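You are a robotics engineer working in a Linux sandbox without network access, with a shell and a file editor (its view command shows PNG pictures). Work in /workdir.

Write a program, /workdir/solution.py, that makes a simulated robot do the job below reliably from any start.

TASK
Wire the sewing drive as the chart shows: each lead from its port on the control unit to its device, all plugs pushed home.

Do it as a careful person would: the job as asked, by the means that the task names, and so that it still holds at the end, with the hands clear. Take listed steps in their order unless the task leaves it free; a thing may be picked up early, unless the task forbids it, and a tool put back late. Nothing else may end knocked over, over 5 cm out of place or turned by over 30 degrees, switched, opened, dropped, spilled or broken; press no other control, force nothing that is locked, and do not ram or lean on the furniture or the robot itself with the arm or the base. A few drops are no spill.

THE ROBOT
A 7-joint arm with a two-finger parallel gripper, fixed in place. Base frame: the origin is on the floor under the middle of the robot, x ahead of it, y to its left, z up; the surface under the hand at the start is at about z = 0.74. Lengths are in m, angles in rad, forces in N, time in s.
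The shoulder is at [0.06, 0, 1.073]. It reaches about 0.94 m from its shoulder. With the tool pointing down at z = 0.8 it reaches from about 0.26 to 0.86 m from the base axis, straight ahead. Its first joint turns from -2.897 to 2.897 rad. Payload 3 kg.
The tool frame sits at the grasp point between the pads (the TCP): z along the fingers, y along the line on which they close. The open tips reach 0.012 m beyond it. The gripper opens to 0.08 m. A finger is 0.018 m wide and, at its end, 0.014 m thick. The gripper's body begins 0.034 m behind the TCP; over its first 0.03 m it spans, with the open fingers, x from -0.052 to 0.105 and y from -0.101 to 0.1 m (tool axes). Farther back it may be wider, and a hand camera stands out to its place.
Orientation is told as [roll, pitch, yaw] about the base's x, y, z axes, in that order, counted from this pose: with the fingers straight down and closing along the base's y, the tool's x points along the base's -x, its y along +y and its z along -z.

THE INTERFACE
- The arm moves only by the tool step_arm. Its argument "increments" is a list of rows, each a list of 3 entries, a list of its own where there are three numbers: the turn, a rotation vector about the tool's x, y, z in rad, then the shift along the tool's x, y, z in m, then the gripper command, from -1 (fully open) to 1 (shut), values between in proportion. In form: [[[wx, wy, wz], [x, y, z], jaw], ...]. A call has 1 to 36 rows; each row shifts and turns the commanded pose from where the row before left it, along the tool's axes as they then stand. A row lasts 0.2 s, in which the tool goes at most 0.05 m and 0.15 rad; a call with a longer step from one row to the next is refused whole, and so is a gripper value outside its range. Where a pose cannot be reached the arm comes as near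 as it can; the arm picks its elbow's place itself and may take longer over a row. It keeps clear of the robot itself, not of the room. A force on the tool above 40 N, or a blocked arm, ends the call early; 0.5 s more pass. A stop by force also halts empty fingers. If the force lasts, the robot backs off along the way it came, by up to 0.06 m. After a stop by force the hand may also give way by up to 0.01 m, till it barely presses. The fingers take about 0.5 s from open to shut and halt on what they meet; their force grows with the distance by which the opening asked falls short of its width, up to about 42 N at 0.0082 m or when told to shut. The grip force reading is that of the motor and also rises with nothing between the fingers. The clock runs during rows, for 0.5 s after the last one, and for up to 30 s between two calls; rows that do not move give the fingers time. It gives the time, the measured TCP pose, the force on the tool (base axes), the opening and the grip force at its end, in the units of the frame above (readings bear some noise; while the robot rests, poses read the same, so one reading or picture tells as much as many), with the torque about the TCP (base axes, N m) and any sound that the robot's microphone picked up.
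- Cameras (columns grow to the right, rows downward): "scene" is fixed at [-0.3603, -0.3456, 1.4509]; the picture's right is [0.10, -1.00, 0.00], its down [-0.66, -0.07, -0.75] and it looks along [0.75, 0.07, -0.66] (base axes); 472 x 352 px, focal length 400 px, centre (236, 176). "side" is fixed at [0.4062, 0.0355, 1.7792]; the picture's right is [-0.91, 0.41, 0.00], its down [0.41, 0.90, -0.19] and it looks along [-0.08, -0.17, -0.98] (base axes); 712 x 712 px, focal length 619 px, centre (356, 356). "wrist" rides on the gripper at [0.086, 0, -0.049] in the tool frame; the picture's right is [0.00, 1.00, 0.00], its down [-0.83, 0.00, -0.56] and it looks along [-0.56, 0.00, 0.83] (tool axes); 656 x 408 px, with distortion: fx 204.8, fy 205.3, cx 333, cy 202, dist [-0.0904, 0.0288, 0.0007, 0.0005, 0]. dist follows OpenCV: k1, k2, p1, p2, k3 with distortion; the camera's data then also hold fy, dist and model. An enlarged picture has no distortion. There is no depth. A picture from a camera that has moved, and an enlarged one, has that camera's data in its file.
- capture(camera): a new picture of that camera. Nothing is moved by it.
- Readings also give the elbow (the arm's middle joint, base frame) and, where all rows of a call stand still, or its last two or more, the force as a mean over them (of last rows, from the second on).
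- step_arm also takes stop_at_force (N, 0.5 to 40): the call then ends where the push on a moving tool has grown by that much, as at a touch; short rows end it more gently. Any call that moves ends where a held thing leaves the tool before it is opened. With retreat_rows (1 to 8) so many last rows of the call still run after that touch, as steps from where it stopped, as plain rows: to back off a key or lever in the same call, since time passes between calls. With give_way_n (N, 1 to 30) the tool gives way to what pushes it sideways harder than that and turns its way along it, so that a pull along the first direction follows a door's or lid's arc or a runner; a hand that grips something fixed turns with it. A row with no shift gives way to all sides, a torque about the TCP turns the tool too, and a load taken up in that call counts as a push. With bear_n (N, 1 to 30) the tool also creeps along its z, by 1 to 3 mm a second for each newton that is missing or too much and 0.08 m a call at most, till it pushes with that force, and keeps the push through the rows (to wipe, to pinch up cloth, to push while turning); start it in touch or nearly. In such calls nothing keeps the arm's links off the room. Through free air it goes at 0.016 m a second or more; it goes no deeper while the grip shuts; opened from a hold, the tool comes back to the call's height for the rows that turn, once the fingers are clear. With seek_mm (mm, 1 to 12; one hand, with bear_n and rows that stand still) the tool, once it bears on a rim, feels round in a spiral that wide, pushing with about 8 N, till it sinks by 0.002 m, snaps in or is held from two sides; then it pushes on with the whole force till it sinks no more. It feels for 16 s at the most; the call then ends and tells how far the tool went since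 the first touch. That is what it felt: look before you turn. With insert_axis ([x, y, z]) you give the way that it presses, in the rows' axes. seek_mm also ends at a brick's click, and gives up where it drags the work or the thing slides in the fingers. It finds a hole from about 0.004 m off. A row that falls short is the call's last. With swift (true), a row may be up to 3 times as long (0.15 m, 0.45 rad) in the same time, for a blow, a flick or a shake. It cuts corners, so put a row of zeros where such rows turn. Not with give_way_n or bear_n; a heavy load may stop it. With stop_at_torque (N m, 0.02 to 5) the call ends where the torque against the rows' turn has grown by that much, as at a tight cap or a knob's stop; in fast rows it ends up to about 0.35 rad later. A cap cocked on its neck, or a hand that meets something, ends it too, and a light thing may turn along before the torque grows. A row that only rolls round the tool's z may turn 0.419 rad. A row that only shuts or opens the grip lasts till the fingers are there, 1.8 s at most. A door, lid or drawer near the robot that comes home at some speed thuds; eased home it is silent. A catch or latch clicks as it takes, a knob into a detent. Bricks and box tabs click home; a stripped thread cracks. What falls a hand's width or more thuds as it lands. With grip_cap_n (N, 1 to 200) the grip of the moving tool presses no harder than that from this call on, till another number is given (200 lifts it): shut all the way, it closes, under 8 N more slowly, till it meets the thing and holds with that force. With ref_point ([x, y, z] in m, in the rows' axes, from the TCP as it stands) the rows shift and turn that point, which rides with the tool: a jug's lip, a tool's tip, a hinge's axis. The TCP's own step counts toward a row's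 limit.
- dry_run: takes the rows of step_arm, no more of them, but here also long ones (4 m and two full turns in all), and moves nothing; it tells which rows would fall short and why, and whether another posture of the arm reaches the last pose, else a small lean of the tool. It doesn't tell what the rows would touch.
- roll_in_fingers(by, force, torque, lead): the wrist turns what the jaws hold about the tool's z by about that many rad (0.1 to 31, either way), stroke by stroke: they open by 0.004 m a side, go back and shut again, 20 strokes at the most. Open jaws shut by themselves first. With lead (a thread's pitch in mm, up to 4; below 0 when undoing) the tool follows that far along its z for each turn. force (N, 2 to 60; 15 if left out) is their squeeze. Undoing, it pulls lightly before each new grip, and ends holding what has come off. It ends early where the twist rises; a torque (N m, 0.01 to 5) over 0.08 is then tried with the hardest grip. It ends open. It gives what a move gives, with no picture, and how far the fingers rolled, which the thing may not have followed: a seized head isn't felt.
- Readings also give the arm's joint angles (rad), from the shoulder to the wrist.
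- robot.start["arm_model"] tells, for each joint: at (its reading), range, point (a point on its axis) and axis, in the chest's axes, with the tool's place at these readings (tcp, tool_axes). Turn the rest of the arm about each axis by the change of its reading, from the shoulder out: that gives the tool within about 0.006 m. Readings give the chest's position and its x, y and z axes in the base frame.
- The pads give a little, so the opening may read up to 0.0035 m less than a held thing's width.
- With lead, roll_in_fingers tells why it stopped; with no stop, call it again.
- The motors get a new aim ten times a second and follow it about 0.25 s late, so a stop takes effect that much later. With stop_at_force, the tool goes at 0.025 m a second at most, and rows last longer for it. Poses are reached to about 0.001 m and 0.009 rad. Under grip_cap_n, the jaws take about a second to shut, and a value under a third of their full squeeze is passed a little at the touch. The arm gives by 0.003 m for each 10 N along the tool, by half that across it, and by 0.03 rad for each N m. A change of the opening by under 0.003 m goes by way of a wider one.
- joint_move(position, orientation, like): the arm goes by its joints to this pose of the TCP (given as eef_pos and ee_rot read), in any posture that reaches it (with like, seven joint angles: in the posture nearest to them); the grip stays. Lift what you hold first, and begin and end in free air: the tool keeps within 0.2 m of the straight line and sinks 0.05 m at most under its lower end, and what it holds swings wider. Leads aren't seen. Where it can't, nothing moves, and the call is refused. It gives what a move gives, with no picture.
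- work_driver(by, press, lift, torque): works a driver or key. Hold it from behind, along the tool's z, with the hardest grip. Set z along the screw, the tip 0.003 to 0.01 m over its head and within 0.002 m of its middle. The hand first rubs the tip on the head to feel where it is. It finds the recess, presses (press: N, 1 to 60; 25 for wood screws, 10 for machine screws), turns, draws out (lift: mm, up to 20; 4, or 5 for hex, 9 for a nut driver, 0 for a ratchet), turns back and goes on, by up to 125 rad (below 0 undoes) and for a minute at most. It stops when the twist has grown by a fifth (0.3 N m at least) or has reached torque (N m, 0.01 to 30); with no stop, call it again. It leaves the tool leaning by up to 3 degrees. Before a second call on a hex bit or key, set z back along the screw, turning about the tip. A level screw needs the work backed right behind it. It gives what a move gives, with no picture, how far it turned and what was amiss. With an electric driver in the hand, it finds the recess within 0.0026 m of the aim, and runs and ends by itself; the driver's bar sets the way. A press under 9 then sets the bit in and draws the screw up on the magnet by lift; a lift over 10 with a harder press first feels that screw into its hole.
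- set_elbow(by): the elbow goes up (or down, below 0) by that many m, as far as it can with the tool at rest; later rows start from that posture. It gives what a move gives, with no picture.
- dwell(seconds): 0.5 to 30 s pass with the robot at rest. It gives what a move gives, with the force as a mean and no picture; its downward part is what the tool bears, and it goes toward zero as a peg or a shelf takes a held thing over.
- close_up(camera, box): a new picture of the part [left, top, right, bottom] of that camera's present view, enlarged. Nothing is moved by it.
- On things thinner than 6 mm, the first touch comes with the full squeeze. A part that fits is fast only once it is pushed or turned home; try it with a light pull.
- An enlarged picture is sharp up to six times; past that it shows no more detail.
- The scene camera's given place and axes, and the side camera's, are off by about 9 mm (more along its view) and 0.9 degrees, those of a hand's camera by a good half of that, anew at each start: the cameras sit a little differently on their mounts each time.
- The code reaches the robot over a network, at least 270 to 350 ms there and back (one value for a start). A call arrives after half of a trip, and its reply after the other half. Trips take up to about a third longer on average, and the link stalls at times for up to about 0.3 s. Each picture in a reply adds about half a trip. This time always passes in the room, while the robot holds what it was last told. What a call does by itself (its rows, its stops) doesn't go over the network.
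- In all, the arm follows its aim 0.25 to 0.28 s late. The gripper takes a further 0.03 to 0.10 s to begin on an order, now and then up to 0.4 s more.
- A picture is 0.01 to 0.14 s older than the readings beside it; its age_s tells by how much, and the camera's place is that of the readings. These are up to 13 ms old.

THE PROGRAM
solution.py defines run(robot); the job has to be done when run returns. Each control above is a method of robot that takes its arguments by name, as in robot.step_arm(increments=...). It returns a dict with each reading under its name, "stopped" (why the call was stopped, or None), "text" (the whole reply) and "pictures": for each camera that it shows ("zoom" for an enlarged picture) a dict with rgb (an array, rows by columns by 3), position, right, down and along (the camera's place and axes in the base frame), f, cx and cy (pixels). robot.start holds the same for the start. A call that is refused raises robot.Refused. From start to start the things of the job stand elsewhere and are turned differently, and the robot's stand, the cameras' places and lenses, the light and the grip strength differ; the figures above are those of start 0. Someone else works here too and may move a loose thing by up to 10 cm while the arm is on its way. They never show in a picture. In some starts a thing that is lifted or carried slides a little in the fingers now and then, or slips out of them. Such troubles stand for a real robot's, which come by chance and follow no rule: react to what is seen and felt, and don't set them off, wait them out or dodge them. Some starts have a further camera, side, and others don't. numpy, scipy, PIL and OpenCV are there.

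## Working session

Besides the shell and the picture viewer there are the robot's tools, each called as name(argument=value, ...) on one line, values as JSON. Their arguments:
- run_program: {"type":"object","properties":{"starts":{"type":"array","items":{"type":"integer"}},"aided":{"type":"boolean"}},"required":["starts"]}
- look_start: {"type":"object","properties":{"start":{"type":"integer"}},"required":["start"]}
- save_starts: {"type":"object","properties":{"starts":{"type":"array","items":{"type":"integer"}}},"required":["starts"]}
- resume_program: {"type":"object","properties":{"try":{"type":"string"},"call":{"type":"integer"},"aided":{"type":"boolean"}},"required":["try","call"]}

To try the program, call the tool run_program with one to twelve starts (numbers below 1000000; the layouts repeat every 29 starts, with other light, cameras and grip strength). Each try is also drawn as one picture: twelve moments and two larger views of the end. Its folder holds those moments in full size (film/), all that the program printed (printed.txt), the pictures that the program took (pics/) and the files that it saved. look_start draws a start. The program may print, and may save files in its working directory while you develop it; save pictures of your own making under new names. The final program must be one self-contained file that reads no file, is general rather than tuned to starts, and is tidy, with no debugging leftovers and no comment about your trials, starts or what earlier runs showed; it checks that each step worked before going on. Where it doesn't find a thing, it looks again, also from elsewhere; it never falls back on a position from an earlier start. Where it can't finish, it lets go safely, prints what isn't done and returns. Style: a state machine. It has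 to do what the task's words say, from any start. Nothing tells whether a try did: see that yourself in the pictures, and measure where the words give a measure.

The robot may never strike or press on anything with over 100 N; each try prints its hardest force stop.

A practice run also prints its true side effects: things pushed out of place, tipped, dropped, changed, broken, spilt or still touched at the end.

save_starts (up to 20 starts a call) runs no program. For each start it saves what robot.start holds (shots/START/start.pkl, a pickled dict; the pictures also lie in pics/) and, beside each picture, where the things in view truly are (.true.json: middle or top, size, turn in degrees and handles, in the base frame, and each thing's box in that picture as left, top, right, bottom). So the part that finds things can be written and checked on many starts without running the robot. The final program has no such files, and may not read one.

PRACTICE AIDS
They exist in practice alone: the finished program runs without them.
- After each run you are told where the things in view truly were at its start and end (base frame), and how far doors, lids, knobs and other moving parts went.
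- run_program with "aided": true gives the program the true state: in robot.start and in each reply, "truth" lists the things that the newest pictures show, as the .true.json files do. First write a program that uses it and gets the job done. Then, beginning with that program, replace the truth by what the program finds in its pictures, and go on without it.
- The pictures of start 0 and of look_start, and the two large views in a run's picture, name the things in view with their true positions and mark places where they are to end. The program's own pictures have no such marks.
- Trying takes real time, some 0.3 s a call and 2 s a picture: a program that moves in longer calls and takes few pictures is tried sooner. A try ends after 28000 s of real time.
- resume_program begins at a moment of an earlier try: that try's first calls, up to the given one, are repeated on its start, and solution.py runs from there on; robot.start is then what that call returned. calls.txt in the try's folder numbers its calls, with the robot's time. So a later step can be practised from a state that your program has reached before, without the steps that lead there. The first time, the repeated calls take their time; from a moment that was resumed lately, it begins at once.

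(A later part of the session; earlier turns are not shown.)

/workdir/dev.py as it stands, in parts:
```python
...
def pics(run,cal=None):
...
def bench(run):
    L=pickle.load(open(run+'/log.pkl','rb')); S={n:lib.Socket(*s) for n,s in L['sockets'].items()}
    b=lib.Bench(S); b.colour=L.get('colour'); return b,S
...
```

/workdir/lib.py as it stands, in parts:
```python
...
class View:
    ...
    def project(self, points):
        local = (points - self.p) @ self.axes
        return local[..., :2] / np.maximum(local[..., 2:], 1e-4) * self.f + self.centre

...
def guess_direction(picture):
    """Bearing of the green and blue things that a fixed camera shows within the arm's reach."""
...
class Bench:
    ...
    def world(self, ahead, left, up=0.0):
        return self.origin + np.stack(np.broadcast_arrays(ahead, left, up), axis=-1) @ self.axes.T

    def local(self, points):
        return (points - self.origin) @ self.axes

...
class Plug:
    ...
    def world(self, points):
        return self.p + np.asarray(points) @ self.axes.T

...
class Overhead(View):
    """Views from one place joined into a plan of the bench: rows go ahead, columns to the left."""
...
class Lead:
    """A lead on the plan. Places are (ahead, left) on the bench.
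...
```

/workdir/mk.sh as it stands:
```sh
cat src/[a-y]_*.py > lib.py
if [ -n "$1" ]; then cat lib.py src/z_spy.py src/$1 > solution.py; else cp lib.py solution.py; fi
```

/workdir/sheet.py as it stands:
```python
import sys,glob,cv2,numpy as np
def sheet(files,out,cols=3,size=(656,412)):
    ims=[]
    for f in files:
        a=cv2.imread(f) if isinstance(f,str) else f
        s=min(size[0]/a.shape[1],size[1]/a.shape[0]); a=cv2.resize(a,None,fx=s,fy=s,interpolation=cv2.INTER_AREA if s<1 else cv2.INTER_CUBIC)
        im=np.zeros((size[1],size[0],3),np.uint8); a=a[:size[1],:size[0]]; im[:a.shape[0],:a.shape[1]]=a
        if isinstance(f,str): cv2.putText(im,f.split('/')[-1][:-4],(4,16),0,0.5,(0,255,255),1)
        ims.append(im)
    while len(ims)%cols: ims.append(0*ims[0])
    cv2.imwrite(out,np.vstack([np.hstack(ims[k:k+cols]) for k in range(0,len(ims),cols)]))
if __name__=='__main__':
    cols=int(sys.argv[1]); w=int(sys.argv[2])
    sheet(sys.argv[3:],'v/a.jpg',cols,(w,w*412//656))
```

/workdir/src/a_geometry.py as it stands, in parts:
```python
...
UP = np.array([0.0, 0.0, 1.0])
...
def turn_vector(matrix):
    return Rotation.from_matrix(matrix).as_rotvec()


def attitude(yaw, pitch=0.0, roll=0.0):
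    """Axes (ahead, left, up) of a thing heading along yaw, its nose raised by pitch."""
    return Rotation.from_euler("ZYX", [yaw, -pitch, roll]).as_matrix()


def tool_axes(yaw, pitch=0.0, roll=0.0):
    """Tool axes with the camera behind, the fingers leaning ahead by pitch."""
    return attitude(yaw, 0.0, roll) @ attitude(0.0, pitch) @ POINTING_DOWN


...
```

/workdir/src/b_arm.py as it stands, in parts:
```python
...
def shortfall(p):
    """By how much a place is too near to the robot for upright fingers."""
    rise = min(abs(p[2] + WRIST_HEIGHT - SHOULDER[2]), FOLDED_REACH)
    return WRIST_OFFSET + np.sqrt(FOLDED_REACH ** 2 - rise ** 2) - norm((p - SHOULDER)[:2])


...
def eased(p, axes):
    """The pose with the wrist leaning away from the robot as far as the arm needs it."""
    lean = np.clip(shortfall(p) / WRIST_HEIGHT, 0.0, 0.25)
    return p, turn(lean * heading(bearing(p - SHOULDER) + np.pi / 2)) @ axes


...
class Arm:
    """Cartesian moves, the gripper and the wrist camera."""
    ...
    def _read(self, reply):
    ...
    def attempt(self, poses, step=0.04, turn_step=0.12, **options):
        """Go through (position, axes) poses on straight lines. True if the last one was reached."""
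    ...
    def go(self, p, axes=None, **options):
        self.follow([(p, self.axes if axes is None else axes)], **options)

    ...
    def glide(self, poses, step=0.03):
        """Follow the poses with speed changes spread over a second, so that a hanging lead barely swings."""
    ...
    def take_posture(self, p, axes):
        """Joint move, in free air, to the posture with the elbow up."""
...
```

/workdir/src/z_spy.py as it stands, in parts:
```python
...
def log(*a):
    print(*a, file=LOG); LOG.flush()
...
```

run_program(starts=[0,6,8], aided=true)

```text
start 0: the program ran to its end; ended at 146 s after 55 calls; force stops 0; side effects: none; picture: runs/011_start0/film.png
truly, at the start (base frame, m): green lead middle [0.211, -0.243, 0.743]; green plug middle [0.317, -0.207, 0.748], turned -106.0 degrees; green plug middle [0.281, -0.332, 0.748], turned -106.0 degrees; yellow lead middle [0.423, -0.004, 0.743]; yellow plug middle [0.53, -0.038, 0.748], turned -144.0 degrees; yellow plug middle [0.425, -0.115, 0.748], turned -144.0 degrees; red lead middle [0.037, -0.31, 0.741]; red plug middle [0.143, -0.274, 0.748], turned -106.0 degrees; red plug middle [0.107, -0.399, 0.748], turned -106.0 degrees; blue lead middle [0.367, -0.049, 0.744]; blue plug middle [0.469, -0.097, 0.748], turned -150.0 degrees; blue plug middle [0.354, -0.16, 0.748], turned -151.0 degrees; heel strap middle [0.145, -0.626, 0.771], turned -135.0 degrees; pink footbed middle [0.057, -0.516, 0.762], turned -135.0 degrees; instep strap middle [0.097, -0.695, 0.774], turned -135.0 degrees; cork midsole middle [-0.007, -0.58, 0.766], turned -135.0 degrees
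truly, at the end (base frame, m): green lead middle [0.211, -0.243, 0.743]; green plug middle [0.317, -0.207, 0.748], turned -106.0 degrees; green plug middle [0.281, -0.332, 0.748], turned -106.0 degrees; yellow lead middle [0.423, -0.004, 0.743]; yellow plug middle [0.53, -0.038, 0.748], turned -144.0 degrees; yellow plug middle [0.425, -0.115, 0.748], turned -144.0 degrees; red lead middle [0.037, -0.31, 0.741]; red plug middle [0.143, -0.274, 0.748], turned -106.0 degrees; red plug middle [0.107, -0.399, 0.748], turned -106.0 degrees; blue lead middle [0.367, -0.049, 0.744]; blue plug middle [0.469, -0.097, 0.748], turned -150.0 degrees; blue plug middle [0.354, -0.16, 0.748], turned -151.0 degrees; pink footbed middle [0.057, -0.516, 0.762], turned -135.0 degrees; cork midsole middle [-0.007, -0.58, 0.766], turned -135.0 degrees; sole board middle [-0.007, -0.58, 0.75], turned -135.0 degrees; rubber outsole middle [-0.071, -0.643, 0.772], turned -135.0 degrees
T 21 PINCH_CABLE the red lead is no longer where it was
T 29 PINCH_CABLE the red lead is no longer where it was
T 37 PINCH_CABLE the red lead is no longer where it was
T 45 PINCH_CABLE the red lead is no longer where it was
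T 53 PINCH_CABLE the red lead is no longer where it was
Not done: the green lead is not plugged into treadle.
Not done: the green lead is not plugged into A.
Not done: the yellow lead is not plugged into lamp.
Not done: the yellow lead is not plugged into B.
Not done: the red lead is not plugged into motor.
Not done: the red lead is not plugged into C.
Not done: the blue lead is not plugged into lift.
Not done: the blue lead is not plugged into D.
END 0 5 55

start 6: the program ran to its end; ended at 431 s after 168 calls; force stops 2, the hardest at 40 N; side effects: none; picture: runs/011_start6/film.png
truly, at the start (base frame, m): green lead middle [0.368, 0.192, 0.743]; green plug middle [0.358, 0.305, 0.748], turned -30.0 degrees; green plug middle [0.47, 0.239, 0.748], turned -30.0 degrees; yellow lead middle [0.076, 0.556, 0.743]; yellow plug middle [0.115, 0.661, 0.748], turned -56.0 degrees; yellow plug middle [0.188, 0.553, 0.748], turned -56.0 degrees; red lead middle [0.471, 0.057, 0.743]; red plug middle [0.476, 0.17, 0.748], turned -37.0 degrees; red plug middle [0.579, 0.091, 0.748], turned -37.0 degrees; blue lead middle [0.193, 0.383, 0.743]; blue plug middle [0.268, 0.466, 0.748], turned -78.0 degrees; blue plug middle [0.295, 0.339, 0.748], turned -78.0 degrees; wiring chart middle [0.599, 0.61, 0.873], turned -46.0 degrees
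truly, at the end (base frame, m): green lead middle [0.105, 0.496, 0.743]; green plug middle [0.139, 0.593, 0.748], turned -54.0 degrees; green plug middle [0.201, 0.532, 0.748], turned -34.0 degrees; yellow lead middle [0.375, 0.22, 0.743]; yellow plug middle [0.414, 0.305, 0.748], turned -70.0 degrees; yellow plug middle [0.469, 0.25, 0.748], turned -28.0 degrees; red lead middle [0.222, 0.377, 0.743]; red plug middle [0.237, 0.484, 0.748], turned -45.0 degrees; red plug middle [0.33, 0.408, 0.748], turned -39.0 degrees; blue lead middle [0.483, 0.108, 0.743]; blue plug middle [0.518, 0.196, 0.748], turned -66.0 degrees; blue plug middle [0.573, 0.146, 0.748], turned -25.0 degrees; wiring chart middle [0.599, 0.61, 0.873], turned -46.0 degrees
T 37 PINCH_CABLE the green cable was missed
T 114 ALIGN_PLUG the plug has slid too far in the fingers
T 125 GRASP_PLUG a move was cut short
T 150 ALIGN_PLUG the plug has slid too far in the fingers
T 164 ALIGN_PLUG the plug has slid too far in the fingers
Not done: the green lead is not plugged into treadle.
Not done: the green lead is not plugged into A.
Not done: the yellow lead is not plugged into lamp.
Not done: the yellow lead is not plugged into B.
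Not done: the red lead is not plugged into motor.
Not done: the red lead is not plugged into C.
Not done: the blue lead is not plugged into lift.
Not done: the blue lead is not plugged into D.
END 0 5 168

start 8: the program ran to its end; ended at 197 s after 73 calls; force stops 0; side effects: none; picture: runs/011_start8/film.png
truly, at the start (base frame, m): green lead middle [0.203, -0.249, 0.745]; green plug middle [0.302, -0.252, 0.748], turned -137.0 degrees; green plug middle [0.247, -0.362, 0.748], turned -129.0 degrees; yellow lead middle [0.394, -0.014, 0.743]; yellow plug middle [0.495, -0.062, 0.748], turned -151.0 degrees; yellow plug middle [0.381, -0.125, 0.748], turned -151.0 degrees; red lead middle [0.018, -0.482, 0.743]; red plug middle [0.131, -0.493, 0.748], turned -130.0 degrees; red plug middle [0.046, -0.592, 0.748], turned -130.0 degrees; blue lead middle [0.214, -0.256, 0.743]; blue plug middle [0.293, -0.334, 0.748], turned -169.0 degrees; blue plug middle [0.163, -0.358, 0.748], turned -173.0 degrees
truly, at the end (base frame, m): green lead middle [0.203, -0.249, 0.745]; green plug middle [0.302, -0.252, 0.748], turned -137.0 degrees; green plug middle [0.247, -0.362, 0.748], turned -129.0 degrees; yellow lead middle [0.477, 0.027, 0.743]; yellow plug middle [0.57, 0.001, 0.748], turned -155.0 degrees; yellow plug middle [0.512, -0.056, 0.748], turned -101.0 degrees; red lead middle [0.018, -0.482, 0.743]; red plug middle [0.131, -0.493, 0.748], turned -130.0 degrees; red plug middle [0.046, -0.592, 0.748], turned -130.0 degrees; blue lead middle [0.214, -0.256, 0.743]; blue plug middle [0.293, -0.334, 0.748], turned -169.0 degrees; blue plug middle [0.163, -0.358, 0.748], turned -173.0 degrees
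T 35 PINCH_CABLE a move was cut short
T 44 PINCH_CABLE a move was cut short
T 53 PINCH_CABLE a move was cut short
T 62 PINCH_CABLE a move was cut short
T 71 PINCH_CABLE a move was cut short
Not done: the green lead is not plugged into treadle.
Not done: the green lead is not plugged into A.
Not done: the yellow lead is not plugged into lamp.
Not done: the yellow lead is not plugged into B.
Not done: the red lead is not plugged into motor.
Not done: the red lead is not plugged into C.
Not done: the blue lead is not plugged into lift.
Not done: the blue lead is not plugged into D.
END 0 5 73
```

```bash
cd /workdir && cat > lg.sh <<'EOF'
# lg.sh run from to : log between calls
awk -v a=$2 -v b=$3 '{ if (match($0,/^   #[0-9]+/)) { n=substr($0,5,RLENGTH-4)+0 } if (n>=a && n<=b) print }' runs/$1/log.txt | sed 's/step_arm //' | cut -c1-${4:-230}
EOF
grep -v '^   #\|^STATE' runs/011_start6/log.txt | cut -c1-170 | head -90; sh lg.sh 011_start6 33 38; sh lg.sh 011_start6 108 126 330; sh lg.sh 011_start8 32 38 400
```

```text
shoulder?
    lead green [(-122, -38, 16), (-89, -163, 15)] bend [-238.0, -136.0] len 302 {}
    lead yellow [(-41, 387, -11), (-66, 259, -11)] bend [-190.0, 348.0] len 300 {}
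    lead red [(-134, -215, 8), (-116, -344, 7)] bend [-258.0, -297.0] len 302 {}
    lead blue [(-70, 141, -32), (-141, 31, -32)] bend [-218.0, 159.0] len 302 {}
    plan ready [] stuck [] [('yellow', 0.405), ('green', 0.275), ('yellow', -0.11), ('red', 0.405), ('blue', -0.265), ('red', 0.08)]
    carry yellow 0.405 handle [-0.19   0.348] 73 s -0.001
    lead green [(-122, -38, 16), (-88, -163, 16)] bend [-237.0, -136.0] len 302 {}
    lead yellow [(-86, 456, -17), (-81, 375, 28)] bend [-217.0, 403.0] len 296 {}
    lead red [(-133, -215, 8), (-115, -344, 7)] bend [-257.0, -296.0] len 300 {}
    lead blue [(-70, 141, -33), (-141, 31, -33)] bend [-219.0, 158.0] len 304 {}
    plan ready [] stuck [] [('green', 0.275), ('yellow', -0.11), ('red', 0.405), ('blue', -0.265), ('red', 0.08)]
    carry green 0.275 handle [-0.237 -0.136] 104 s -0.0
TROUBLE PINCH_CABLE the green cable was missed
    lead green [(-122, -38, 14), (-88, -163, 15)] bend [-238.0, -136.0] len 302 {}
    lead yellow [(-86, 455, -17), (-81, 374, 28)] bend [-217.0, 401.0] len 296 {}
    lead red [(-133, -216, 7), (-115, -344, 7)] bend [-257.0, -298.0] len 298 {}
    lead blue [(-70, 141, -33), (-141, 31, -33)] bend [-218.0, 158.0] len 302 {}
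    plan ready [] stuck [] [('green', 0.275), ('yellow', -0.11), ('red', 0.405), ('blue', -0.265), ('red', 0.08)]
    carry green 0.275 handle [-0.238 -0.136] 106 s -0.0
    lead green [(-73, 322, -9), (-73, 235, 11)] bend [-214.0, 276.0] len 302 {}
    lead yellow [(-86, 455, -17), (-81, 374, 28)] bend [-217.0, 403.0] len 296 {}
    lead red [(-133, -216, 8), (-115, -344, 7)] bend [-257.0, -297.0] len 300 {}
    lead blue [(-70, 141, -33), (-141, 31, -33)] bend [-219.0, 157.0] len 304 {}
    plan ready ['green'] stuck [] [('yellow', -0.11), ('red', 0.405), ('blue', -0.265), ('red', 0.08)]
    carry yellow -0.11 handle [-0.217  0.403] 93 s -0.0
    lead green [(-73, 322, -9), (-73, 234, 12)] bend [-214.0, 275.0] len 300 {}
    lead yellow [(-80, -77, -26), (-80, -155, 17)] bend [-216.0, -107.0] len 304 {}
    lead red [(-133, -216, 7), (-116, -344, 7)] bend [-257.0, -297.0] len 300 {}
    lead blue [(-70, 141, -32), (-141, 31, -32)] bend [-219.0, 157.0] len 304 {}
    plan ready ['green', 'yellow'] stuck [] [('red', 0.405), ('blue', -0.265), ('red', 0.08)]
    carry red 0.405 handle [-0.257 -0.297] 91 s 0.0
    lead green [(-73, 323, -9), (-73, 235, 11)] bend [-214.0, 276.0] len 302 {}
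    lead yellow [(-80, -77, -26), (-80, -155, 17)] bend [-216.0, -107.0] len 304 {}
    lead red [(-81, 450, -10), (-70, 366, 12)] bend [-215.0, 399.0] len 300 {}
    lead blue [(-70, 141, -32), (-141, 31, -33)] bend [-219.0, 157.0] len 304 {}
    plan ready ['green', 'yellow'] stuck [] [('blue', -0.265), ('red', 0.08)]
    carry blue -0.265 handle [-0.219  0.157] 56 s -0.001
    lead green [(-74, 323, -9), (-73, 235, 12)] bend [-215.0, 275.0] len 300 {}
    lead yellow [(-80, -77, -26), (-80, -155, 17)] bend [-216.0, -107.0] len 304 {}
    lead red [(-81, 450, -10), (-70, 366, 12)] bend [-215.0, 400.0] len 302 {}
    lead blue [(-84, -227, -21), (-80, -301, 18)] bend [-215.0, -262.0] len 304 {}
    plan ready ['green', 'yellow', 'blue'] stuck [] [('red', 0.08)]
    carry red 0.08 handle [-0.215  0.4  ] 93 s 0.0
    lead green [(-73, 323, -9), (-73, 235, 12)] bend [-215.0, 276.0] len 302 {}
    lead yellow [(-80, -76, -27), (-80, -154, 17)] bend [-216.0, -106.0] len 304 {}
    lead red [(-77, 127, -8), (-71, 53, 18)] bend [-213.0, 79.0] len 304 {}
    lead blue [(-84, -227, -21), (-80, -301, 19)] bend [-215.0, -262.0] len 304 {}
    plan ready ['green', 'yellow', 'red', 'blue'] stuck [] []
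    take red motor
    fit red met 0.92 at [-77.7 126.3   7.3] d [-0.1 -1.2 -0.6] rot [ 0.001  0.003 -0.155]
      truth [-77.  125.8   8.1] 90
    fit red met 0.76 at [-40.7 175.1  35.8] d [-1.   0.  -0.3] rot [ 0.006 -0.106  0.004]
      truth [-38.8 175.3  36.1] 97
TROUBLE ALIGN_PLUG the plug has slid too far in the fingers
    lead green [(-73, 322, -9), (-73, 235, 11)] bend [-215.0, 276.0] len 302 {}
    lead yellow [(-80, -77, -27), (-80, -155, 17)] bend [-216.0, -107.0] len 304 {}
    lead red [(-75, 174, -2), (-69, 53, 5)] bend [-208.0, 110.0] len 306 {}
    lead blue [(-84, -227, -21), (-80, -301, 19)] bend [-215.0, -262.0] len 304 {}
    plan ready ['green', 'yellow', 'red', 'blue'] stuck [] []
    take red motor
    fit red met 0.93 at [-74.7 173.2   7.4] d [ 0.2 -0.6 -0.6] rot [ 0.002 -0.    -0.042]
      truth [-74.2 172.5   8.1] 90
TROUBLE GRASP_PLUG a move was cut short
    lead green [(-73, 323, -9), (-73, 235, 12)] bend [-215.0, 276.0] len 300 {}
    lead yellow [(-80, -76, -27), (-80, -154, 17)] bend [-216.0, -106.0] len 304 {}
    lead red [(-75, 174, -2), (-69, 53, 5)] bend [-208.0, 110.0] len 306 {}
    lead blue [(-84, -227, -21), (-80, -301, 19)] bend [-214.0, -264.0] len 302 {}
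    plan ready ['green', 'yellow', 'blue'] stuck [] [('red', 0.08)]
    carry red 0.08 handle [-0.208  0.11 ] 90 s 0.0
    lead green [(-73, 323, -9), (-72, 235, 12)] bend [-214.0, 276.0] len 302 {}
    lead yellow [(-80, -77, -27), (-80, -154, 17)] bend [-216.0, -107.0] len 304 {}
    lead red [(-78, 137, -3), (-71, 55, 19)] bend [-213.0, 81.0] len 304 {}
    lead blue [(-84, -227, -22), (-80, -301, 19)] bend [-214.0, -262.0] len 304 {}
    plan ready ['green', 'yellow', 'red', 'blue'] stuck [] []
    take red motor
    fit red met 0.92 at [-77.6 136.5   7.7] d [ 0.  -0.4 -0.2] rot [ 0.002 -0.003 -0.072]
      truth [-77.  135.7   8.1] 90
    fit red met 0.88 at [-42.4 177.1  36.5] d [-1.1  0.1  0.1] rot [ 0.002 -0.031  0.001]
      truth [-41.6 176.7  37.1] 91
TROUBLE ALIGN_PLUG the plug has slid too far in the fingers
    lead green [(-73, 323, -9), (-73, 235, 11)] bend [-215.0, 275.0] len 300 {}
    lead yellow [(-80, -77, -26), (-80, -155, 17)] bend [-216.0, -107.0] len 304 {}
    lead red [(-81, 177, 0), (-69, 56, 8)] bend [-210.0, 108.0] len 304 {}
    lead blue [(-84, -227, -21), (-80, -301, 18)] bend [-215.0, -262.0] len 304 {}
    plan ready ['green', 'yellow', 'red', 'blue'] stuck [] []
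    take red motor
    fit red met 0.92 at [-80.6 175.9   7.3] d [ 0.  -0.8 -0.7] rot [ 0.003 -0.001 -0.017]
      truth [-79.8 175.3   8.1] 90
    fit red met 0.89 at [-42.2 175.4  36.3] d [-0.6  0.2  0.7] rot [ 0.002 -0.007 -0.002]
   #33 t=78.5 p=[0.3428, 0.1522, 0.7996] q=[0.96, 0.1, -0.37, 2.93, 0.33, 0.12, -2.34] F=[-0.4, -0.5, -0.4] w=0.0199 
   #34 close_up wrist
   #35 t=80.7 p=[0.3431, 0.1496, 0.7718] q=[0.7, 0.24, -0.06, 2.88, 0.63, 0.03, -2.58] F=[-0.2, 0.1, -0.3] w=0.0227 
   #36 t=85.9 p=[0.3442, 0.1488, 0.7524] q=[0.55, 0.33, 0.1, 2.85, 0.66, -0.05, -2.63] F=[0.4, 1.1, 0.5] w=0.0184 ["stopped in row 22: the force on the tool changed by as much as was asked; the commanded pose now lies on the row's
   #37 t=87.3 p=[0.344, 0.1491, 0.7531] q=[0.56, 0.32, 0.09, 2.85, 0.66, -0.04, -2.63] F=[0.2, 0.1, 1.4] w=0.0088 ['mean force: [-0.55, -0.03, 2.17]', 'stops so far: 1, the hardest at 40 N', 'stopped in row 1: the force on the too
TROUBLE PINCH_CABLE the green cable was missed
STATE RECOVER 37
   #38 t=88.6 p=[0.3442, 0.1488, 0.7522] q=[0.55, 0.33, 0.09, 2.85, 0.66, -0.05, -2.63] F=[0.0, 0.7, 0.0] w=0.0264 ['mean force: [-0.02, 0.07, 0.11]', 'stops so far: 1, the hardest at 40 N']
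   #108 t=302.0 p=[0.2736, 0.4524, 0.8014] q=[1.06, 0.38, 0.04, 2.43, -0.26, 0.26, 0.71] F=[0.4, 0.7, 0.3] w=0.0469 ['stops so far: 2, the hardest at 40 N']
   #109 close_up wrist
    fit red met 0.92 at [-77.7 126.3   7.3] d [-0.1 -1.2 -0.6] rot [ 0.001  0.003 -0.155]
      truth [-77.  125.8   8.1] 90
   #110 t=304.3 p=[0.271, 0.4498, 0.7732] q=[1.09, 0.45, 0.01, 2.42, -0.29, 0.18, 0.74] F=[0.0, 0.6, 0.7] w=0.032 ['stops so far: 2, the hardest at 40 N']
   #111 t=307.4 p=[0.2683, 0.449, 0.7557] q=[1.11, 0.5, -0.01, 2.41, -0.29, 0.14, 0.77] F=[-0.1, 0.8, -0.7] w=0.0304 ['stops so far: 2, the hardest at 40 N']
   #112 t=308.9 p=[0.2683, 0.449, 0.7558] q=[1.11, 0.5, -0.01, 2.41, -0.29, 0.14, 0.77] F=[0.2, 1.5, -0.2] w=0.0165 ['mean force: [0.06, 0.0, 0.04]', 'stops so far: 2, the hardest at 40 N']
STATE ALIGN_PLUG 112
   #113 t=311.7 p=[0.2613, 0.5091, 0.7846] q=[1.07, 0.51, 0.1, 2.26, -0.28, 0.29, 0.63] F=[0.5, 0.2, 0.2] w=0.0158 ['stops so far: 2, the hardest at 40 N']
   #114 close_up wrist
    fit red met 0.76 at [-40.7 175.1  35.8] d [-1.   0.  -0.3] rot [ 0.006 -0.106  0.004]
      truth [-38.8 175.3  36.1] 97
TROUBLE ALIGN_PLUG the plug has slid too far in the fingers
STATE RECOVER 114
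   #115 t=314.0 p=[0.2363, 0.4844, 0.784] q=[1.11, 0.45, 0.08, 2.37, -0.3, 0.24, 0.68] F=[0.0, -0.6, -0.5] w=0.0158 ['stops so far: 2, the hardest at 40 N']
   #116 t=315.9 p=[0.2364, 0.485, 0.7622] q=[1.04, 0.52, 0.15, 2.3, -0.24, 0.34, 0.61] F=[0.7, -1.1, 0.1] w=0.0158 ['stops so far: 2, the hardest at 40 N']
   #117 t=317.4 p=[0.2361, 0.4848, 0.7627] q=[1.04, 0.52, 0.15, 2.3, -0.24, 0.34, 0.61] F=[0.1, 0.1, 0.1] w=0.026 ['mean force: [-0.08, -0.1, -0.07]', 'stops so far: 2, the hardest at 40 N']
   #118 t=319.8 p=[0.2361, 0.4848, 0.9205] q=[0.94, 0.14, 0.28, 2.34, -0.05, 0.68, 0.47] F=[0.3, -0.6, 0.1] w=0.026 ['stops so far: 2, the hardest at 40 N']
STATE SURVEY 118
   #119 t=321.9 p=[0.329, 0.3973, 1.0863] q=[0.79, -0.0, 0.16, 1.99, 0.06, 1.5, 0.16] F=[-0.2, -0.8, 0.2] w=0.0795 ['stops so far: 2, the hardest at 40 N']
   #120 close_up wrist
   #121 close_up wrist
    lead green [(-73, 322, -9), (-73, 235, 11)] bend [-215.0, 276.0] len 302 {}
    lead yellow [(-80, -77, -27), (-80, -155, 17)] bend [-216.0, -107.0] len 304 {}
    lead red [(-75, 174, -2), (-69, 53, 5)] bend [-208.0, 110.0] len 306 {}
    lead blue [(-84, -227, -21), (-80, -301, 19)] bend [-215.0, -262.0] len 304 {}
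STATE CHOOSE 121
    plan ready ['green', 'yellow', 'red', 'blue'] stuck [] []
    take red motor
STATE GRASP_PLUG 121
   #122 t=329.3 p=[0.2377, 0.4871, 0.8056] q=[1.04, 0.4, 0.15, 2.37, -0.33, 0.3, 0.73] F=[0.4, -0.2, 0.1] w=0.0304 ['stops so far: 2, the hardest at 40 N']
   #123 close_up wrist
    fit red met 0.93 at [-74.7 173.2   7.4] d [ 0.2 -0.6 -0.6] rot [ 0.002 -0.    -0.042]
      truth [-74.2 172.5   8.1] 90
   #124 t=331.1 p=[0.2423, 0.4847, 0.774] q=[1.07, 0.49, 0.1, 2.35, -0.37, 0.23, 0.77] F=[-0.4, -0.4, 0.4] w=0.0304 ['stops so far: 2, the hardest at 40 N']
   #125 t=334.1 p=[0.2396, 0.4874, 0.7531] q=[1.1, 0.55, 0.07, 2.32, -0.39, 0.2, 0.8] F=[0.6, 0.4, 0.3] w=0.0304 ['stops so far: 2, the hardest at 40 N', "stopped in row 9: the force on the tool changed by as much as was asked; the commanded pose now lies on the row's line, as far along as the tool got"]
TROUBLE GRASP_PLUG a move was cut short
STATE RECOVER 125
   #126 t=335.4 p=[0.2397, 0.4873, 0.7531] q=[1.1, 0.55, 0.07, 2.32, -0.39, 0.2, 0.8] F=[-0.6, 0.2, 1.2] w=0.0304 ['mean force: [-0.26, 0.17, 0.34]', 'stops so far: 2, the hardest at 40 N']
   #32 close_up wrist
    lead green [(-99, 86, 0), (-59, -32, 2)] bend [-214.0, 5.0] len 306 {}
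    lead yellow [(-86, 454, -19), (-86, 373, 35)] bend [-215.0, 402.0] len 294 {}
    lead red [(-49, -207, 5), (-39, -336, 5)] bend [-178.0, -280.0] len 304 {}
    lead blue [(-45, 22, -34), (-120, -89, -43)] bend [-192.0, 44.0] len 308 {'green': 12}
STATE CHOOSE 32
    plan ready [] stuck [] [('green', 0.275), ('blue', -0.11), ('red', 0.08), ('blue', -0.265), ('yellow', -0.11)]
    carry green 0.275 handle [-0.2   -0.017] 137 s -0.026
STATE PINCH_CABLE 32
   #33 t=81.9 p=[0.1573, -0.2517, 0.8002] q=[-2.66, -0.35, 1.8, 2.96, 1.12, 0.42, -3.56] F=[-0.6, 0.0, 0.5] w=0.0182 
   #34 close_up wrist
   #35 t=83.7 p=[0.1575, -0.2521, 0.7883] q=[-2.86, -0.33, 2.02, 2.94, 1.23, 0.34, -3.65] F=[0.1, -0.1, -0.4] w=0.0182 ['out of reach, approached as far as the arm can: row 1 (row 1: joint 1, 7 at its end (1 is at the shoulder); short by 0.016 m and 0.035 rad)']
TROUBLE PINCH_CABLE a move was cut short
STATE RECOVER 35
   #36 t=85.0 p=[0.1579, -0.2523, 0.7882] q=[-2.86, -0.33, 2.02, 2.93, 1.22, 0.34, -3.64] F=[-0.6, 0.0, 0.3] w=0.0263 ['mean force: [-0.19, 0.01, 0.14]']
   #37 t=87.5 p=[0.1584, -0.251, 0.9201] q=[-1.98, -0.86, 0.99, 2.99, 0.83, 1.03, -3.39] F=[-0.2, 0.0, -0.3] w=0.0263 
STATE SURVEY 37
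   #38 t=92.5 p=[0.293, -0.2933, 1.0842] q=[-2.48, -1.26, 1.12, 2.25, 0.76, 1.92, -0.97] F=[-0.6, 0.0, -0.4] w=0.0802 
```

```bash
cd /workdir && python - <<'EOF'
from dev import *
from lib import *
import re
b,S=bench('runs/011_start6')
for l in open('runs/011_start6/log.txt'):
    m=re.match(r'   #(\d+) step_arm t=(\S+) p=(\[.*?\]) q=(\[.*?\]) F=(\[.*?\]) w=(\S+) ?(.*)',l)
    if m and (22<=int(m[1])<=60 or 108<=int(m[1])<=113 or 122<=int(m[1])<=125 or 146<=int(m[1])<=150):
        print(m[1],m[2],(b.local(np.array(eval(m[3])))*1e3).round(1),m[4],m[5],m[6],re.sub(r"'stops so far.*?N'|'mean force.*?\]'","",m[7])[:60])
    elif l.startswith('    carry'): print(l.strip())
EOF
grep -n "stops so far: 2" runs/011_start6/log.txt | head -1 | cut -c1-600;  grep "^   #37 " runs/011_start6/log.txt; sed -n 1,5p runs/011_start6/calls.txt | cut -c1-300
```

```text
carry yellow 0.405 handle [-0.19   0.348] 73 s -0.001
22 42.2 [-193.3  348.8   31.4] [1.35, 0.53, 0.23, 2.26, -0.31, 0.38, -0.22] [0.0, -0.1, -0.2] 0.0181 
23 47.8 [-193.4  349.8   12.5] [1.37, 0.58, 0.21, 2.24, -0.33, 0.35, -0.2] [0.0, -0.1, -0.9] 0.0181 ["stopped in row 24: the force on the tool changed by as muc
24 49.7 [-193.3  349.7   12.4] [1.37, 0.58, 0.2, 2.24, -0.33, 0.35, -0.2] [0.9, 0.0, 0.3] 0.0024 []
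25 53.8 [-81.4 331.6 260.9] [1.12, 0.23, 0.36, 1.97, -0.1, 0.96, -0.53] [0.6, -0.1, -1.0] 0.0032 
26 56.0 [-89.5 404.7 260.6] [1.18, 0.37, 0.42, 1.79, -0.18, 1.01, -0.7] [-0.3, -0.4, 0.0] 0.0032 
27 60.5 [-215.1  405.2   25.3] [1.39, 0.61, 0.29, 2.14, -0.4, 0.44, -0.38] [-1.0, -0.1, -0.2] 0.0032 
28 61.9 [-215.1  405.1   25.4] [1.39, 0.61, 0.29, 2.14, -0.4, 0.44, -0.38] [0.6, -0.4, -0.6] 0.022 []
29 63.6 [-218.3  403.8  173.3] [1.28, 0.27, 0.44, 2.2, -0.18, 0.71, -0.53] [0.6, -0.2, -0.7] 0.022 
30 67.5 [-71.1  50.  346.3] [0.83, 0.02, 0.13, 1.96, 0.06, 1.51, 0.16] [0.8, -0.1, 0.8] 0.0798 
carry green 0.275 handle [-0.237 -0.136] 104 s -0.0
33 78.5 [-240.7 -134.6   59.7] [0.96, 0.1, -0.37, 2.93, 0.33, 0.12, -2.34] [-0.4, -0.5, -0.4] 0.0199 
35 80.7 [-242.3 -136.7   31.9] [0.7, 0.24, -0.06, 2.88, 0.63, 0.03, -2.58] [-0.2, 0.1, -0.3] 0.0227 
36 85.9 [-242.1 -138.    12.5] [0.55, 0.33, 0.1, 2.85, 0.66, -0.05, -2.63] [0.4, 1.1, 0.5] 0.0184 ["stopped in row 22: the force on the tool changed by as muc
37 87.3 [-242.  -137.6   13.2] [0.56, 0.32, 0.09, 2.85, 0.66, -0.04, -2.63] [0.2, 0.1, 1.4] 0.0088 [, , 'stopped in row 1: the force on the tool passed its lim
38 88.6 [-242.1 -138.    12.3] [0.55, 0.33, 0.09, 2.85, 0.66, -0.05, -2.63] [0.0, 0.7, 0.0] 0.0264 [, ]
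39 91.3 [-241.5 -136.7  179.3] [0.92, -0.46, -0.53, 2.94, -0.39, 0.64, -1.85] [-0.2, -0.2, 0.4] 0.0264 []
40 95.5 [-76.3  46.9 345.7] [0.93, -0.0, 0.01, 1.99, 0.06, 1.5, 0.15] [0.4, -0.3, 0.3] 0.0799 []
carry green 0.275 handle [-0.238 -0.136] 106 s -0.0
43 106.6 [-240.3 -132.9   60.5] [1.04, 0.1, -0.44, 2.93, 0.36, 0.12, -2.38] [-0.2, -0.9, -0.1] 0.0185 []
45 108.3 [-240.3 -138.2   32.7] [0.77, 0.24, -0.11, 2.87, 0.68, 0.04, -2.64] [-0.3, 0.7, -0.5] 0.0185 []
46 113.5 [-240.6 -135.9   12.8] [0.6, 0.33, 0.08, 2.84, 0.74, -0.04, -2.71] [-0.8, 1.1, -0.6] 0.0185 [, 'stopped in row 22: the force on the tool passed its limi
47 115.9 [-240.5 -136.1   12.5] [0.6, 0.33, 0.08, 2.84, 0.74, -0.04, -2.71] [-0.2, 0.2, 0.0] 0.0031 [, ]
48 119.7 [-132.6 -108.4  259.5] [1.18, -0.33, -0.56, 2.57, -0.23, 0.86, -1.83] [-0.2, 1.0, -0.7] 0.0031 []
49 124.0 [-89.8 274.4 259.8] [1.47, 0.11, -0.08, 2.13, 0.01, 0.91, -0.98] [-1.1, -0.7, 0.2] 0.0031 []
50 128.5 [-214.3  275.8   25.7] [1.62, 0.42, -0.06, 2.49, 0.09, 0.23, -0.88] [0.1, 0.8, 0.1] 0.0031 []
51 129.9 [-214.3  275.8   25.8] [1.62, 0.42, -0.06, 2.49, 0.09, 0.23, -0.88] [0.0, -0.1, 0.5] 0.0221 [, ]
52 131.6 [-214.6  272.1  176.3] [1.62, -0.0, -0.08, 2.53, -0.0, 0.62, -0.82] [0.0, 0.1, -0.5] 0.0221 []
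53 135.5 [-75.4  51.6 344.6] [1.28, 0.0, -0.33, 1.98, 0.06, 1.5, 0.16] [0.2, 0.7, -0.3] 0.0795 []
carry yellow -0.11 handle [-0.217  0.403] 93 s -0.0
56 145.5 [-218.1  403.4   60.2] [1.68, 0.49, 0.04, 2.19, -0.04, 0.46, -0.67] [1.0, 1.3, 1.1] 0.0258 []
58 147.8 [-220.5  403.    32.2] [1.7, 0.55, 0.02, 2.18, -0.01, 0.41, -0.69] [0.4, 1.4, -0.3] 0.0179 []
59 153.1 [-221.1  402.7   12.6] [1.71, 0.6, 0.01, 2.16, -0.03, 0.38, -0.67] [-0.6, 0.7, -0.6] 0.0179 [, "stopped in row 22: the force on the tool changed by as m
60 154.9 [-221.1  402.8   12.6] [1.71, 0.6, 0.01, 2.16, -0.03, 0.38, -0.67] [0.2, 0.8, -0.8] 0.0032 [, ]
carry red 0.405 handle [-0.257 -0.297] 91 s 0.0
carry blue -0.265 handle [-0.219  0.157] 56 s -0.001
carry red 0.08 handle [-0.215  0.4  ] 93 s 0.0
108 302.0 [-77.  126.4  61.5] [1.06, 0.38, 0.04, 2.43, -0.26, 0.26, 0.71] [0.4, 0.7, 0.3] 0.0469 []
110 304.3 [-80.7 126.4  33.3] [1.09, 0.45, 0.01, 2.42, -0.29, 0.18, 0.74] [0.0, 0.6, 0.7] 0.032 []
111 307.4 [-83.2 127.8  15.8] [1.11, 0.5, -0.01, 2.41, -0.29, 0.14, 0.77] [-0.1, 0.8, -0.7] 0.0304 []
112 308.9 [-83.2 127.8  15.9] [1.11, 0.5, -0.01, 2.41, -0.29, 0.14, 0.77] [0.2, 1.5, -0.2] 0.0165 [, ]
113 311.7 [-45.6 175.2  44.7] [1.07, 0.51, 0.1, 2.26, -0.28, 0.29, 0.63] [0.5, 0.2, 0.2] 0.0158 []
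122 329.3 [-77.8 176.3  65.7] [1.04, 0.4, 0.15, 2.37, -0.33, 0.3, 0.73] [0.4, -0.2, 0.1] 0.0304 []
124 331.1 [-76.3 171.4  34.1] [1.07, 0.49, 0.1, 2.35, -0.37, 0.23, 0.77] [-0.4, -0.4, 0.4] 0.0304 []
125 334.1 [-76.3 175.2  13.2] [1.1, 0.55, 0.07, 2.32, -0.39, 0.2, 0.8] [0.6, 0.4, 0.3] 0.0304 [, "stopped in row 9: the force on the tool changed by as mu
carry red 0.08 handle [-0.208  0.11 ] 90 s 0.0
146 387.7 [-78.9 137.7  33.9] [0.89, 0.48, 0.18, 2.38, -0.57, 0.22, 0.9] [0.9, -0.3, -0.3] 0.0349 []
147 390.9 [-79.7 135.3  15.9] [0.91, 0.52, 0.16, 2.37, -0.59, 0.2, 0.91] [-0.6, -0.7, -0.2] 0.0321 []
148 392.3 [-79.7 135.3  15.9] [0.91, 0.52, 0.16, 2.37, -0.59, 0.2, 0.91] [-0.8, -0.7, -0.1] 0.0163 [, ]
149 395.0 [-43.7 177.4  44.4] [0.88, 0.53, 0.26, 2.24, -0.52, 0.33, 0.81] [-0.4, -0.6, -0.4] 0.0163 []
80:   #46 step_arm t=113.5 p=[0.3438, 0.1513, 0.7527] q=[0.6, 0.33, 0.08, 2.84, 0.74, -0.04, -2.71] F=[-0.8, 1.1, -0.6] w=0.0185 ['stops so far: 2, the hardest at 40 N', 'stopped in row 22: the force on the tool passed its limit at 40 N (the readings are from after the stop); the commanded pose is now the measured one']
   #37 step_arm t=87.3 p=[0.344, 0.1491, 0.7531] q=[0.56, 0.32, 0.09, 2.85, 0.66, -0.04, -2.63] F=[0.2, 0.1, 1.4] w=0.0088 ['mean force: [-0.55, -0.03, 2.17]', 'stops so far: 1, the hardest at 40 N', 'stopped in row 1: the force on the tool passed its limit at 40 N (the readings are from after the stop); the commanded pose is now the measured one']
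1 2.2 s joint_move
2 2.6 s close_up
3 5.1 s step_arm
4 5.5 s close_up
5 7.8 s step_arm
```

```bash
cd /workdir && python - <<'EOF'
from dev import *
from lib import *
from sheet import sheet
import re
run='runs/011_start0'
P=pics(run); b,S=bench(run); print(list(P))
L=[l for l in open(run+'/log.txt') if l.startswith('    carry')]; print(L[0])
v=P[21]; im=v.rgb[...,::-1].copy()
plan=Overhead([P[18],P[19]],b,[]); lead=Lead(plan,b,'red')
for q in v.project(b.world(*lead.line.T,0.002)): cv2.circle(im,tuple(q.astype(int).tolist()),1,(0,255,255),-1)
for p in lead.plugs: cv2.circle(im,tuple(v.project(p.p).astype(int).tolist()),3,(0,255,0),-1)
P6=pics('runs/011_start6')
sheet([im,P6[34].rgb[...,::-1].copy(),P6[114].rgb[...,::-1].copy(),P6[109].rgb[...,::-1].copy()],'v/a.jpg',2)
EOF
```

```text
[2, 4, 6, 8, 10, 12, 14, 16, 18, 19, 21, 26, 27, 29, 34, 35, 37, 42, 43, 45, 50, 51, 53]
    carry red 0.405 handle [-0.28  -0.313] 113 s -0.0
```

View /workdir/v/a.jpg

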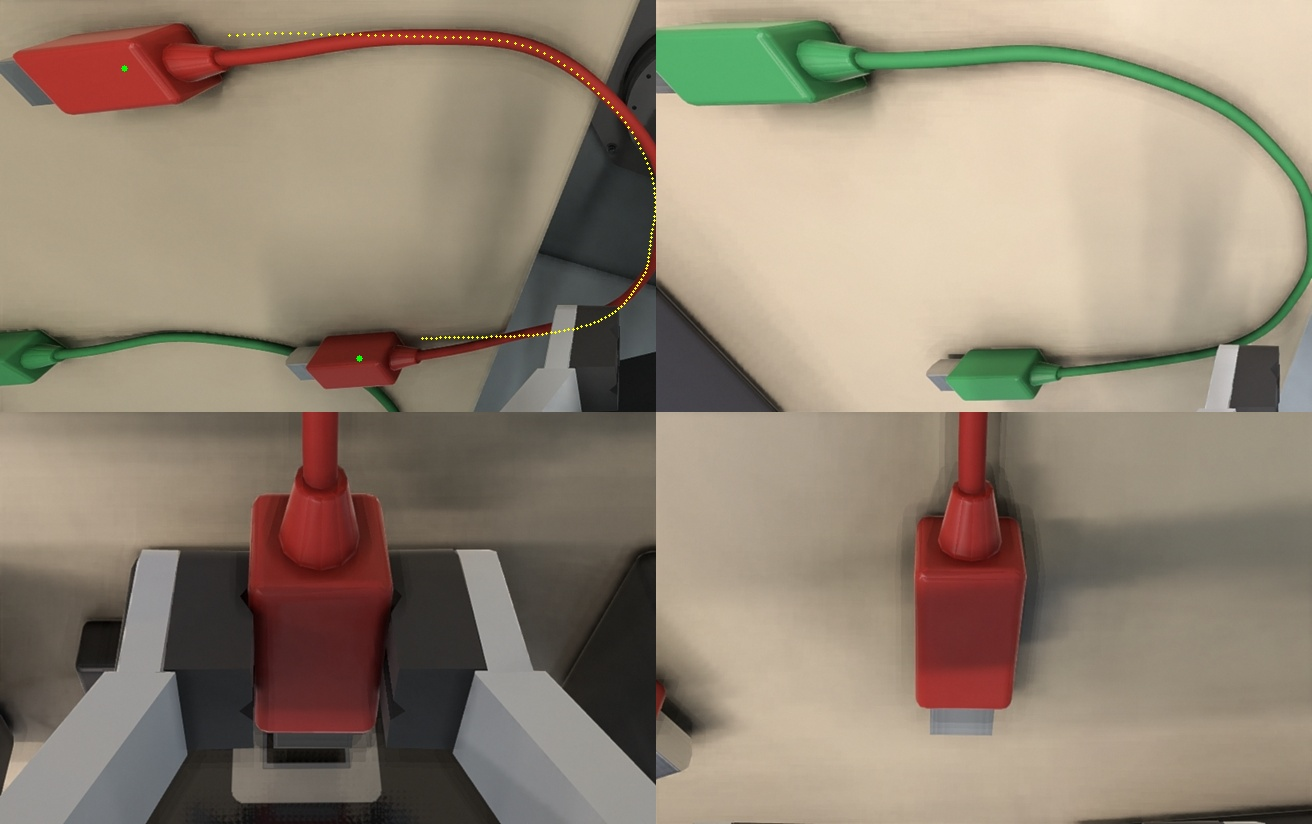

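```bash
cd /workdir && cat > src/z_dev6.py <<'EOF'
def run(robot):
    arm=Arm(robot); yaw=guess_direction(robot.start['pictures']['scene'])
    A=attitude(yaw)
    def P(r,l,h): return A@[r,l,0]+(0.74+h)*UP
    def rep(tag,p,R):
        log('%-22s'%tag,'err',((arm.p-p)@A*1e3).round(1),(turn_vector(R.T@arm.axes)*1e3).round(0),'q',arm.joints.round(2))
    def dwell(p,R,n=3):
        for _ in range(n):
            arm._read(robot.dwell(seconds=0.5)); rep('   dwell',p,R)
    def chain(seq,**kw):
        # rows always computed from the last target
        for tag,p,R,n in seq:
            arm.p,arm.axes=chain.aim
            arm.attempt([(p,R)],**kw); chain.aim=(p,R); rep(tag,p,R); dwell(p,R,n)
    R=tool_axes(yaw); p=P(0.42,0,0.3)
    arm.take_posture(p,R); rep('joint',p,R); dwell(p,R); chain.aim=(p,R)
    R1=tool_axes(yaw+1.5)
    chain([('fast far',P(0.40,0.2,0.16),R1,3),('fast down',P(0.40,0.2,0.06),R1,0),('fast down2',P(0.40,0.2,0.035),R1,0)])
    chain([('slow force',P(0.40,0.2,0.025),R1,2)],step=0.002,stop_at_force=4)
    chain([('up',P(0.40,0.2,0.16),R1,0),('back',P(0.42,0,0.3),R,0),('far',P(0.40,0.2,0.16),R1,0),('back',P(0.42,0,0.3),R,3)])
    for r,l,y in ((0.31,-0.1,2.4),(0.32,0.0,1.57),(0.33,0.05,0.6)):
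        R2=tool_axes(yaw+y); p,Re=eased(P(r,l,0.15),R2)
        log('short',shortfall(P(r,l,0.0125)))
        arm.take_posture(p,Re); rep('joint',p,Re); dwell(p,Re,1); chain.aim=(p,Re)
        chain([('hover',*eased(P(r,l,0.06),R2),1),('low',P(r,l,0.03),R2,1),('up',*eased(P(r,l,0.15),R2),0)],step=0.015)
        p=P(0.42,0,0.3); arm.take_posture(p,R); rep('joint',p,R)
    # smooth glide
    arm._read(robot.dwell(seconds=1.0))
    for p,Rk in ((P(0.40,0.2,0.16),R1),(P(0.40,0.2,0.06),R1),(P(0.40,0.2,0.035),R1)):
        arm.glide([(p,Rk)],step=0.04); rep('glide',p,Rk); dwell(p,Rk,1)
    arm.go(P(0.40,0.2,0.2))
EOF
sh mk.sh z_dev6.py
```

```text
(no output)
```

run_program(starts=[6])

```text
start 6: the program ran to its end; ended at 102 s after 52 calls; force stops 0; side effects: none; picture: runs/012_start6/film.png
truly, at the start (base frame, m): green lead middle [0.368, 0.192, 0.743]; green plug middle [0.358, 0.305, 0.748], turned -30.0 degrees; green plug middle [0.47, 0.239, 0.748], turned -30.0 degrees; yellow lead middle [0.076, 0.556, 0.743]; yellow plug middle [0.115, 0.661, 0.748], turned -56.0 degrees; yellow plug middle [0.188, 0.553, 0.748], turned -56.0 degrees; red lead middle [0.471, 0.057, 0.743]; red plug middle [0.476, 0.17, 0.748], turned -37.0 degrees; red plug middle [0.579, 0.091, 0.748], turned -37.0 degrees; blue lead middle [0.193, 0.383, 0.743]; blue plug middle [0.268, 0.466, 0.748], turned -78.0 degrees; blue plug middle [0.295, 0.339, 0.748], turned -78.0 degrees; wiring chart middle [0.599, 0.61, 0.873], turned -46.0 degrees
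truly, at the end (base frame, m): green lead middle [0.368, 0.192, 0.743]; green plug middle [0.358, 0.305, 0.748], turned -30.0 degrees; green plug middle [0.47, 0.239, 0.748], turned -30.0 degrees; yellow lead middle [0.076, 0.556, 0.743]; yellow plug middle [0.115, 0.661, 0.748], turned -56.0 degrees; yellow plug middle [0.188, 0.553, 0.748], turned -56.0 degrees; red lead middle [0.471, 0.057, 0.743]; red plug middle [0.476, 0.17, 0.748], turned -37.0 degrees; red plug middle [0.579, 0.091, 0.748], turned -37.0 degrees; blue lead middle [0.193, 0.383, 0.743]; blue plug middle [0.268, 0.466, 0.748], turned -78.0 degrees; blue plug middle [0.295, 0.339, 0.748], turned -78.0 degrees
```

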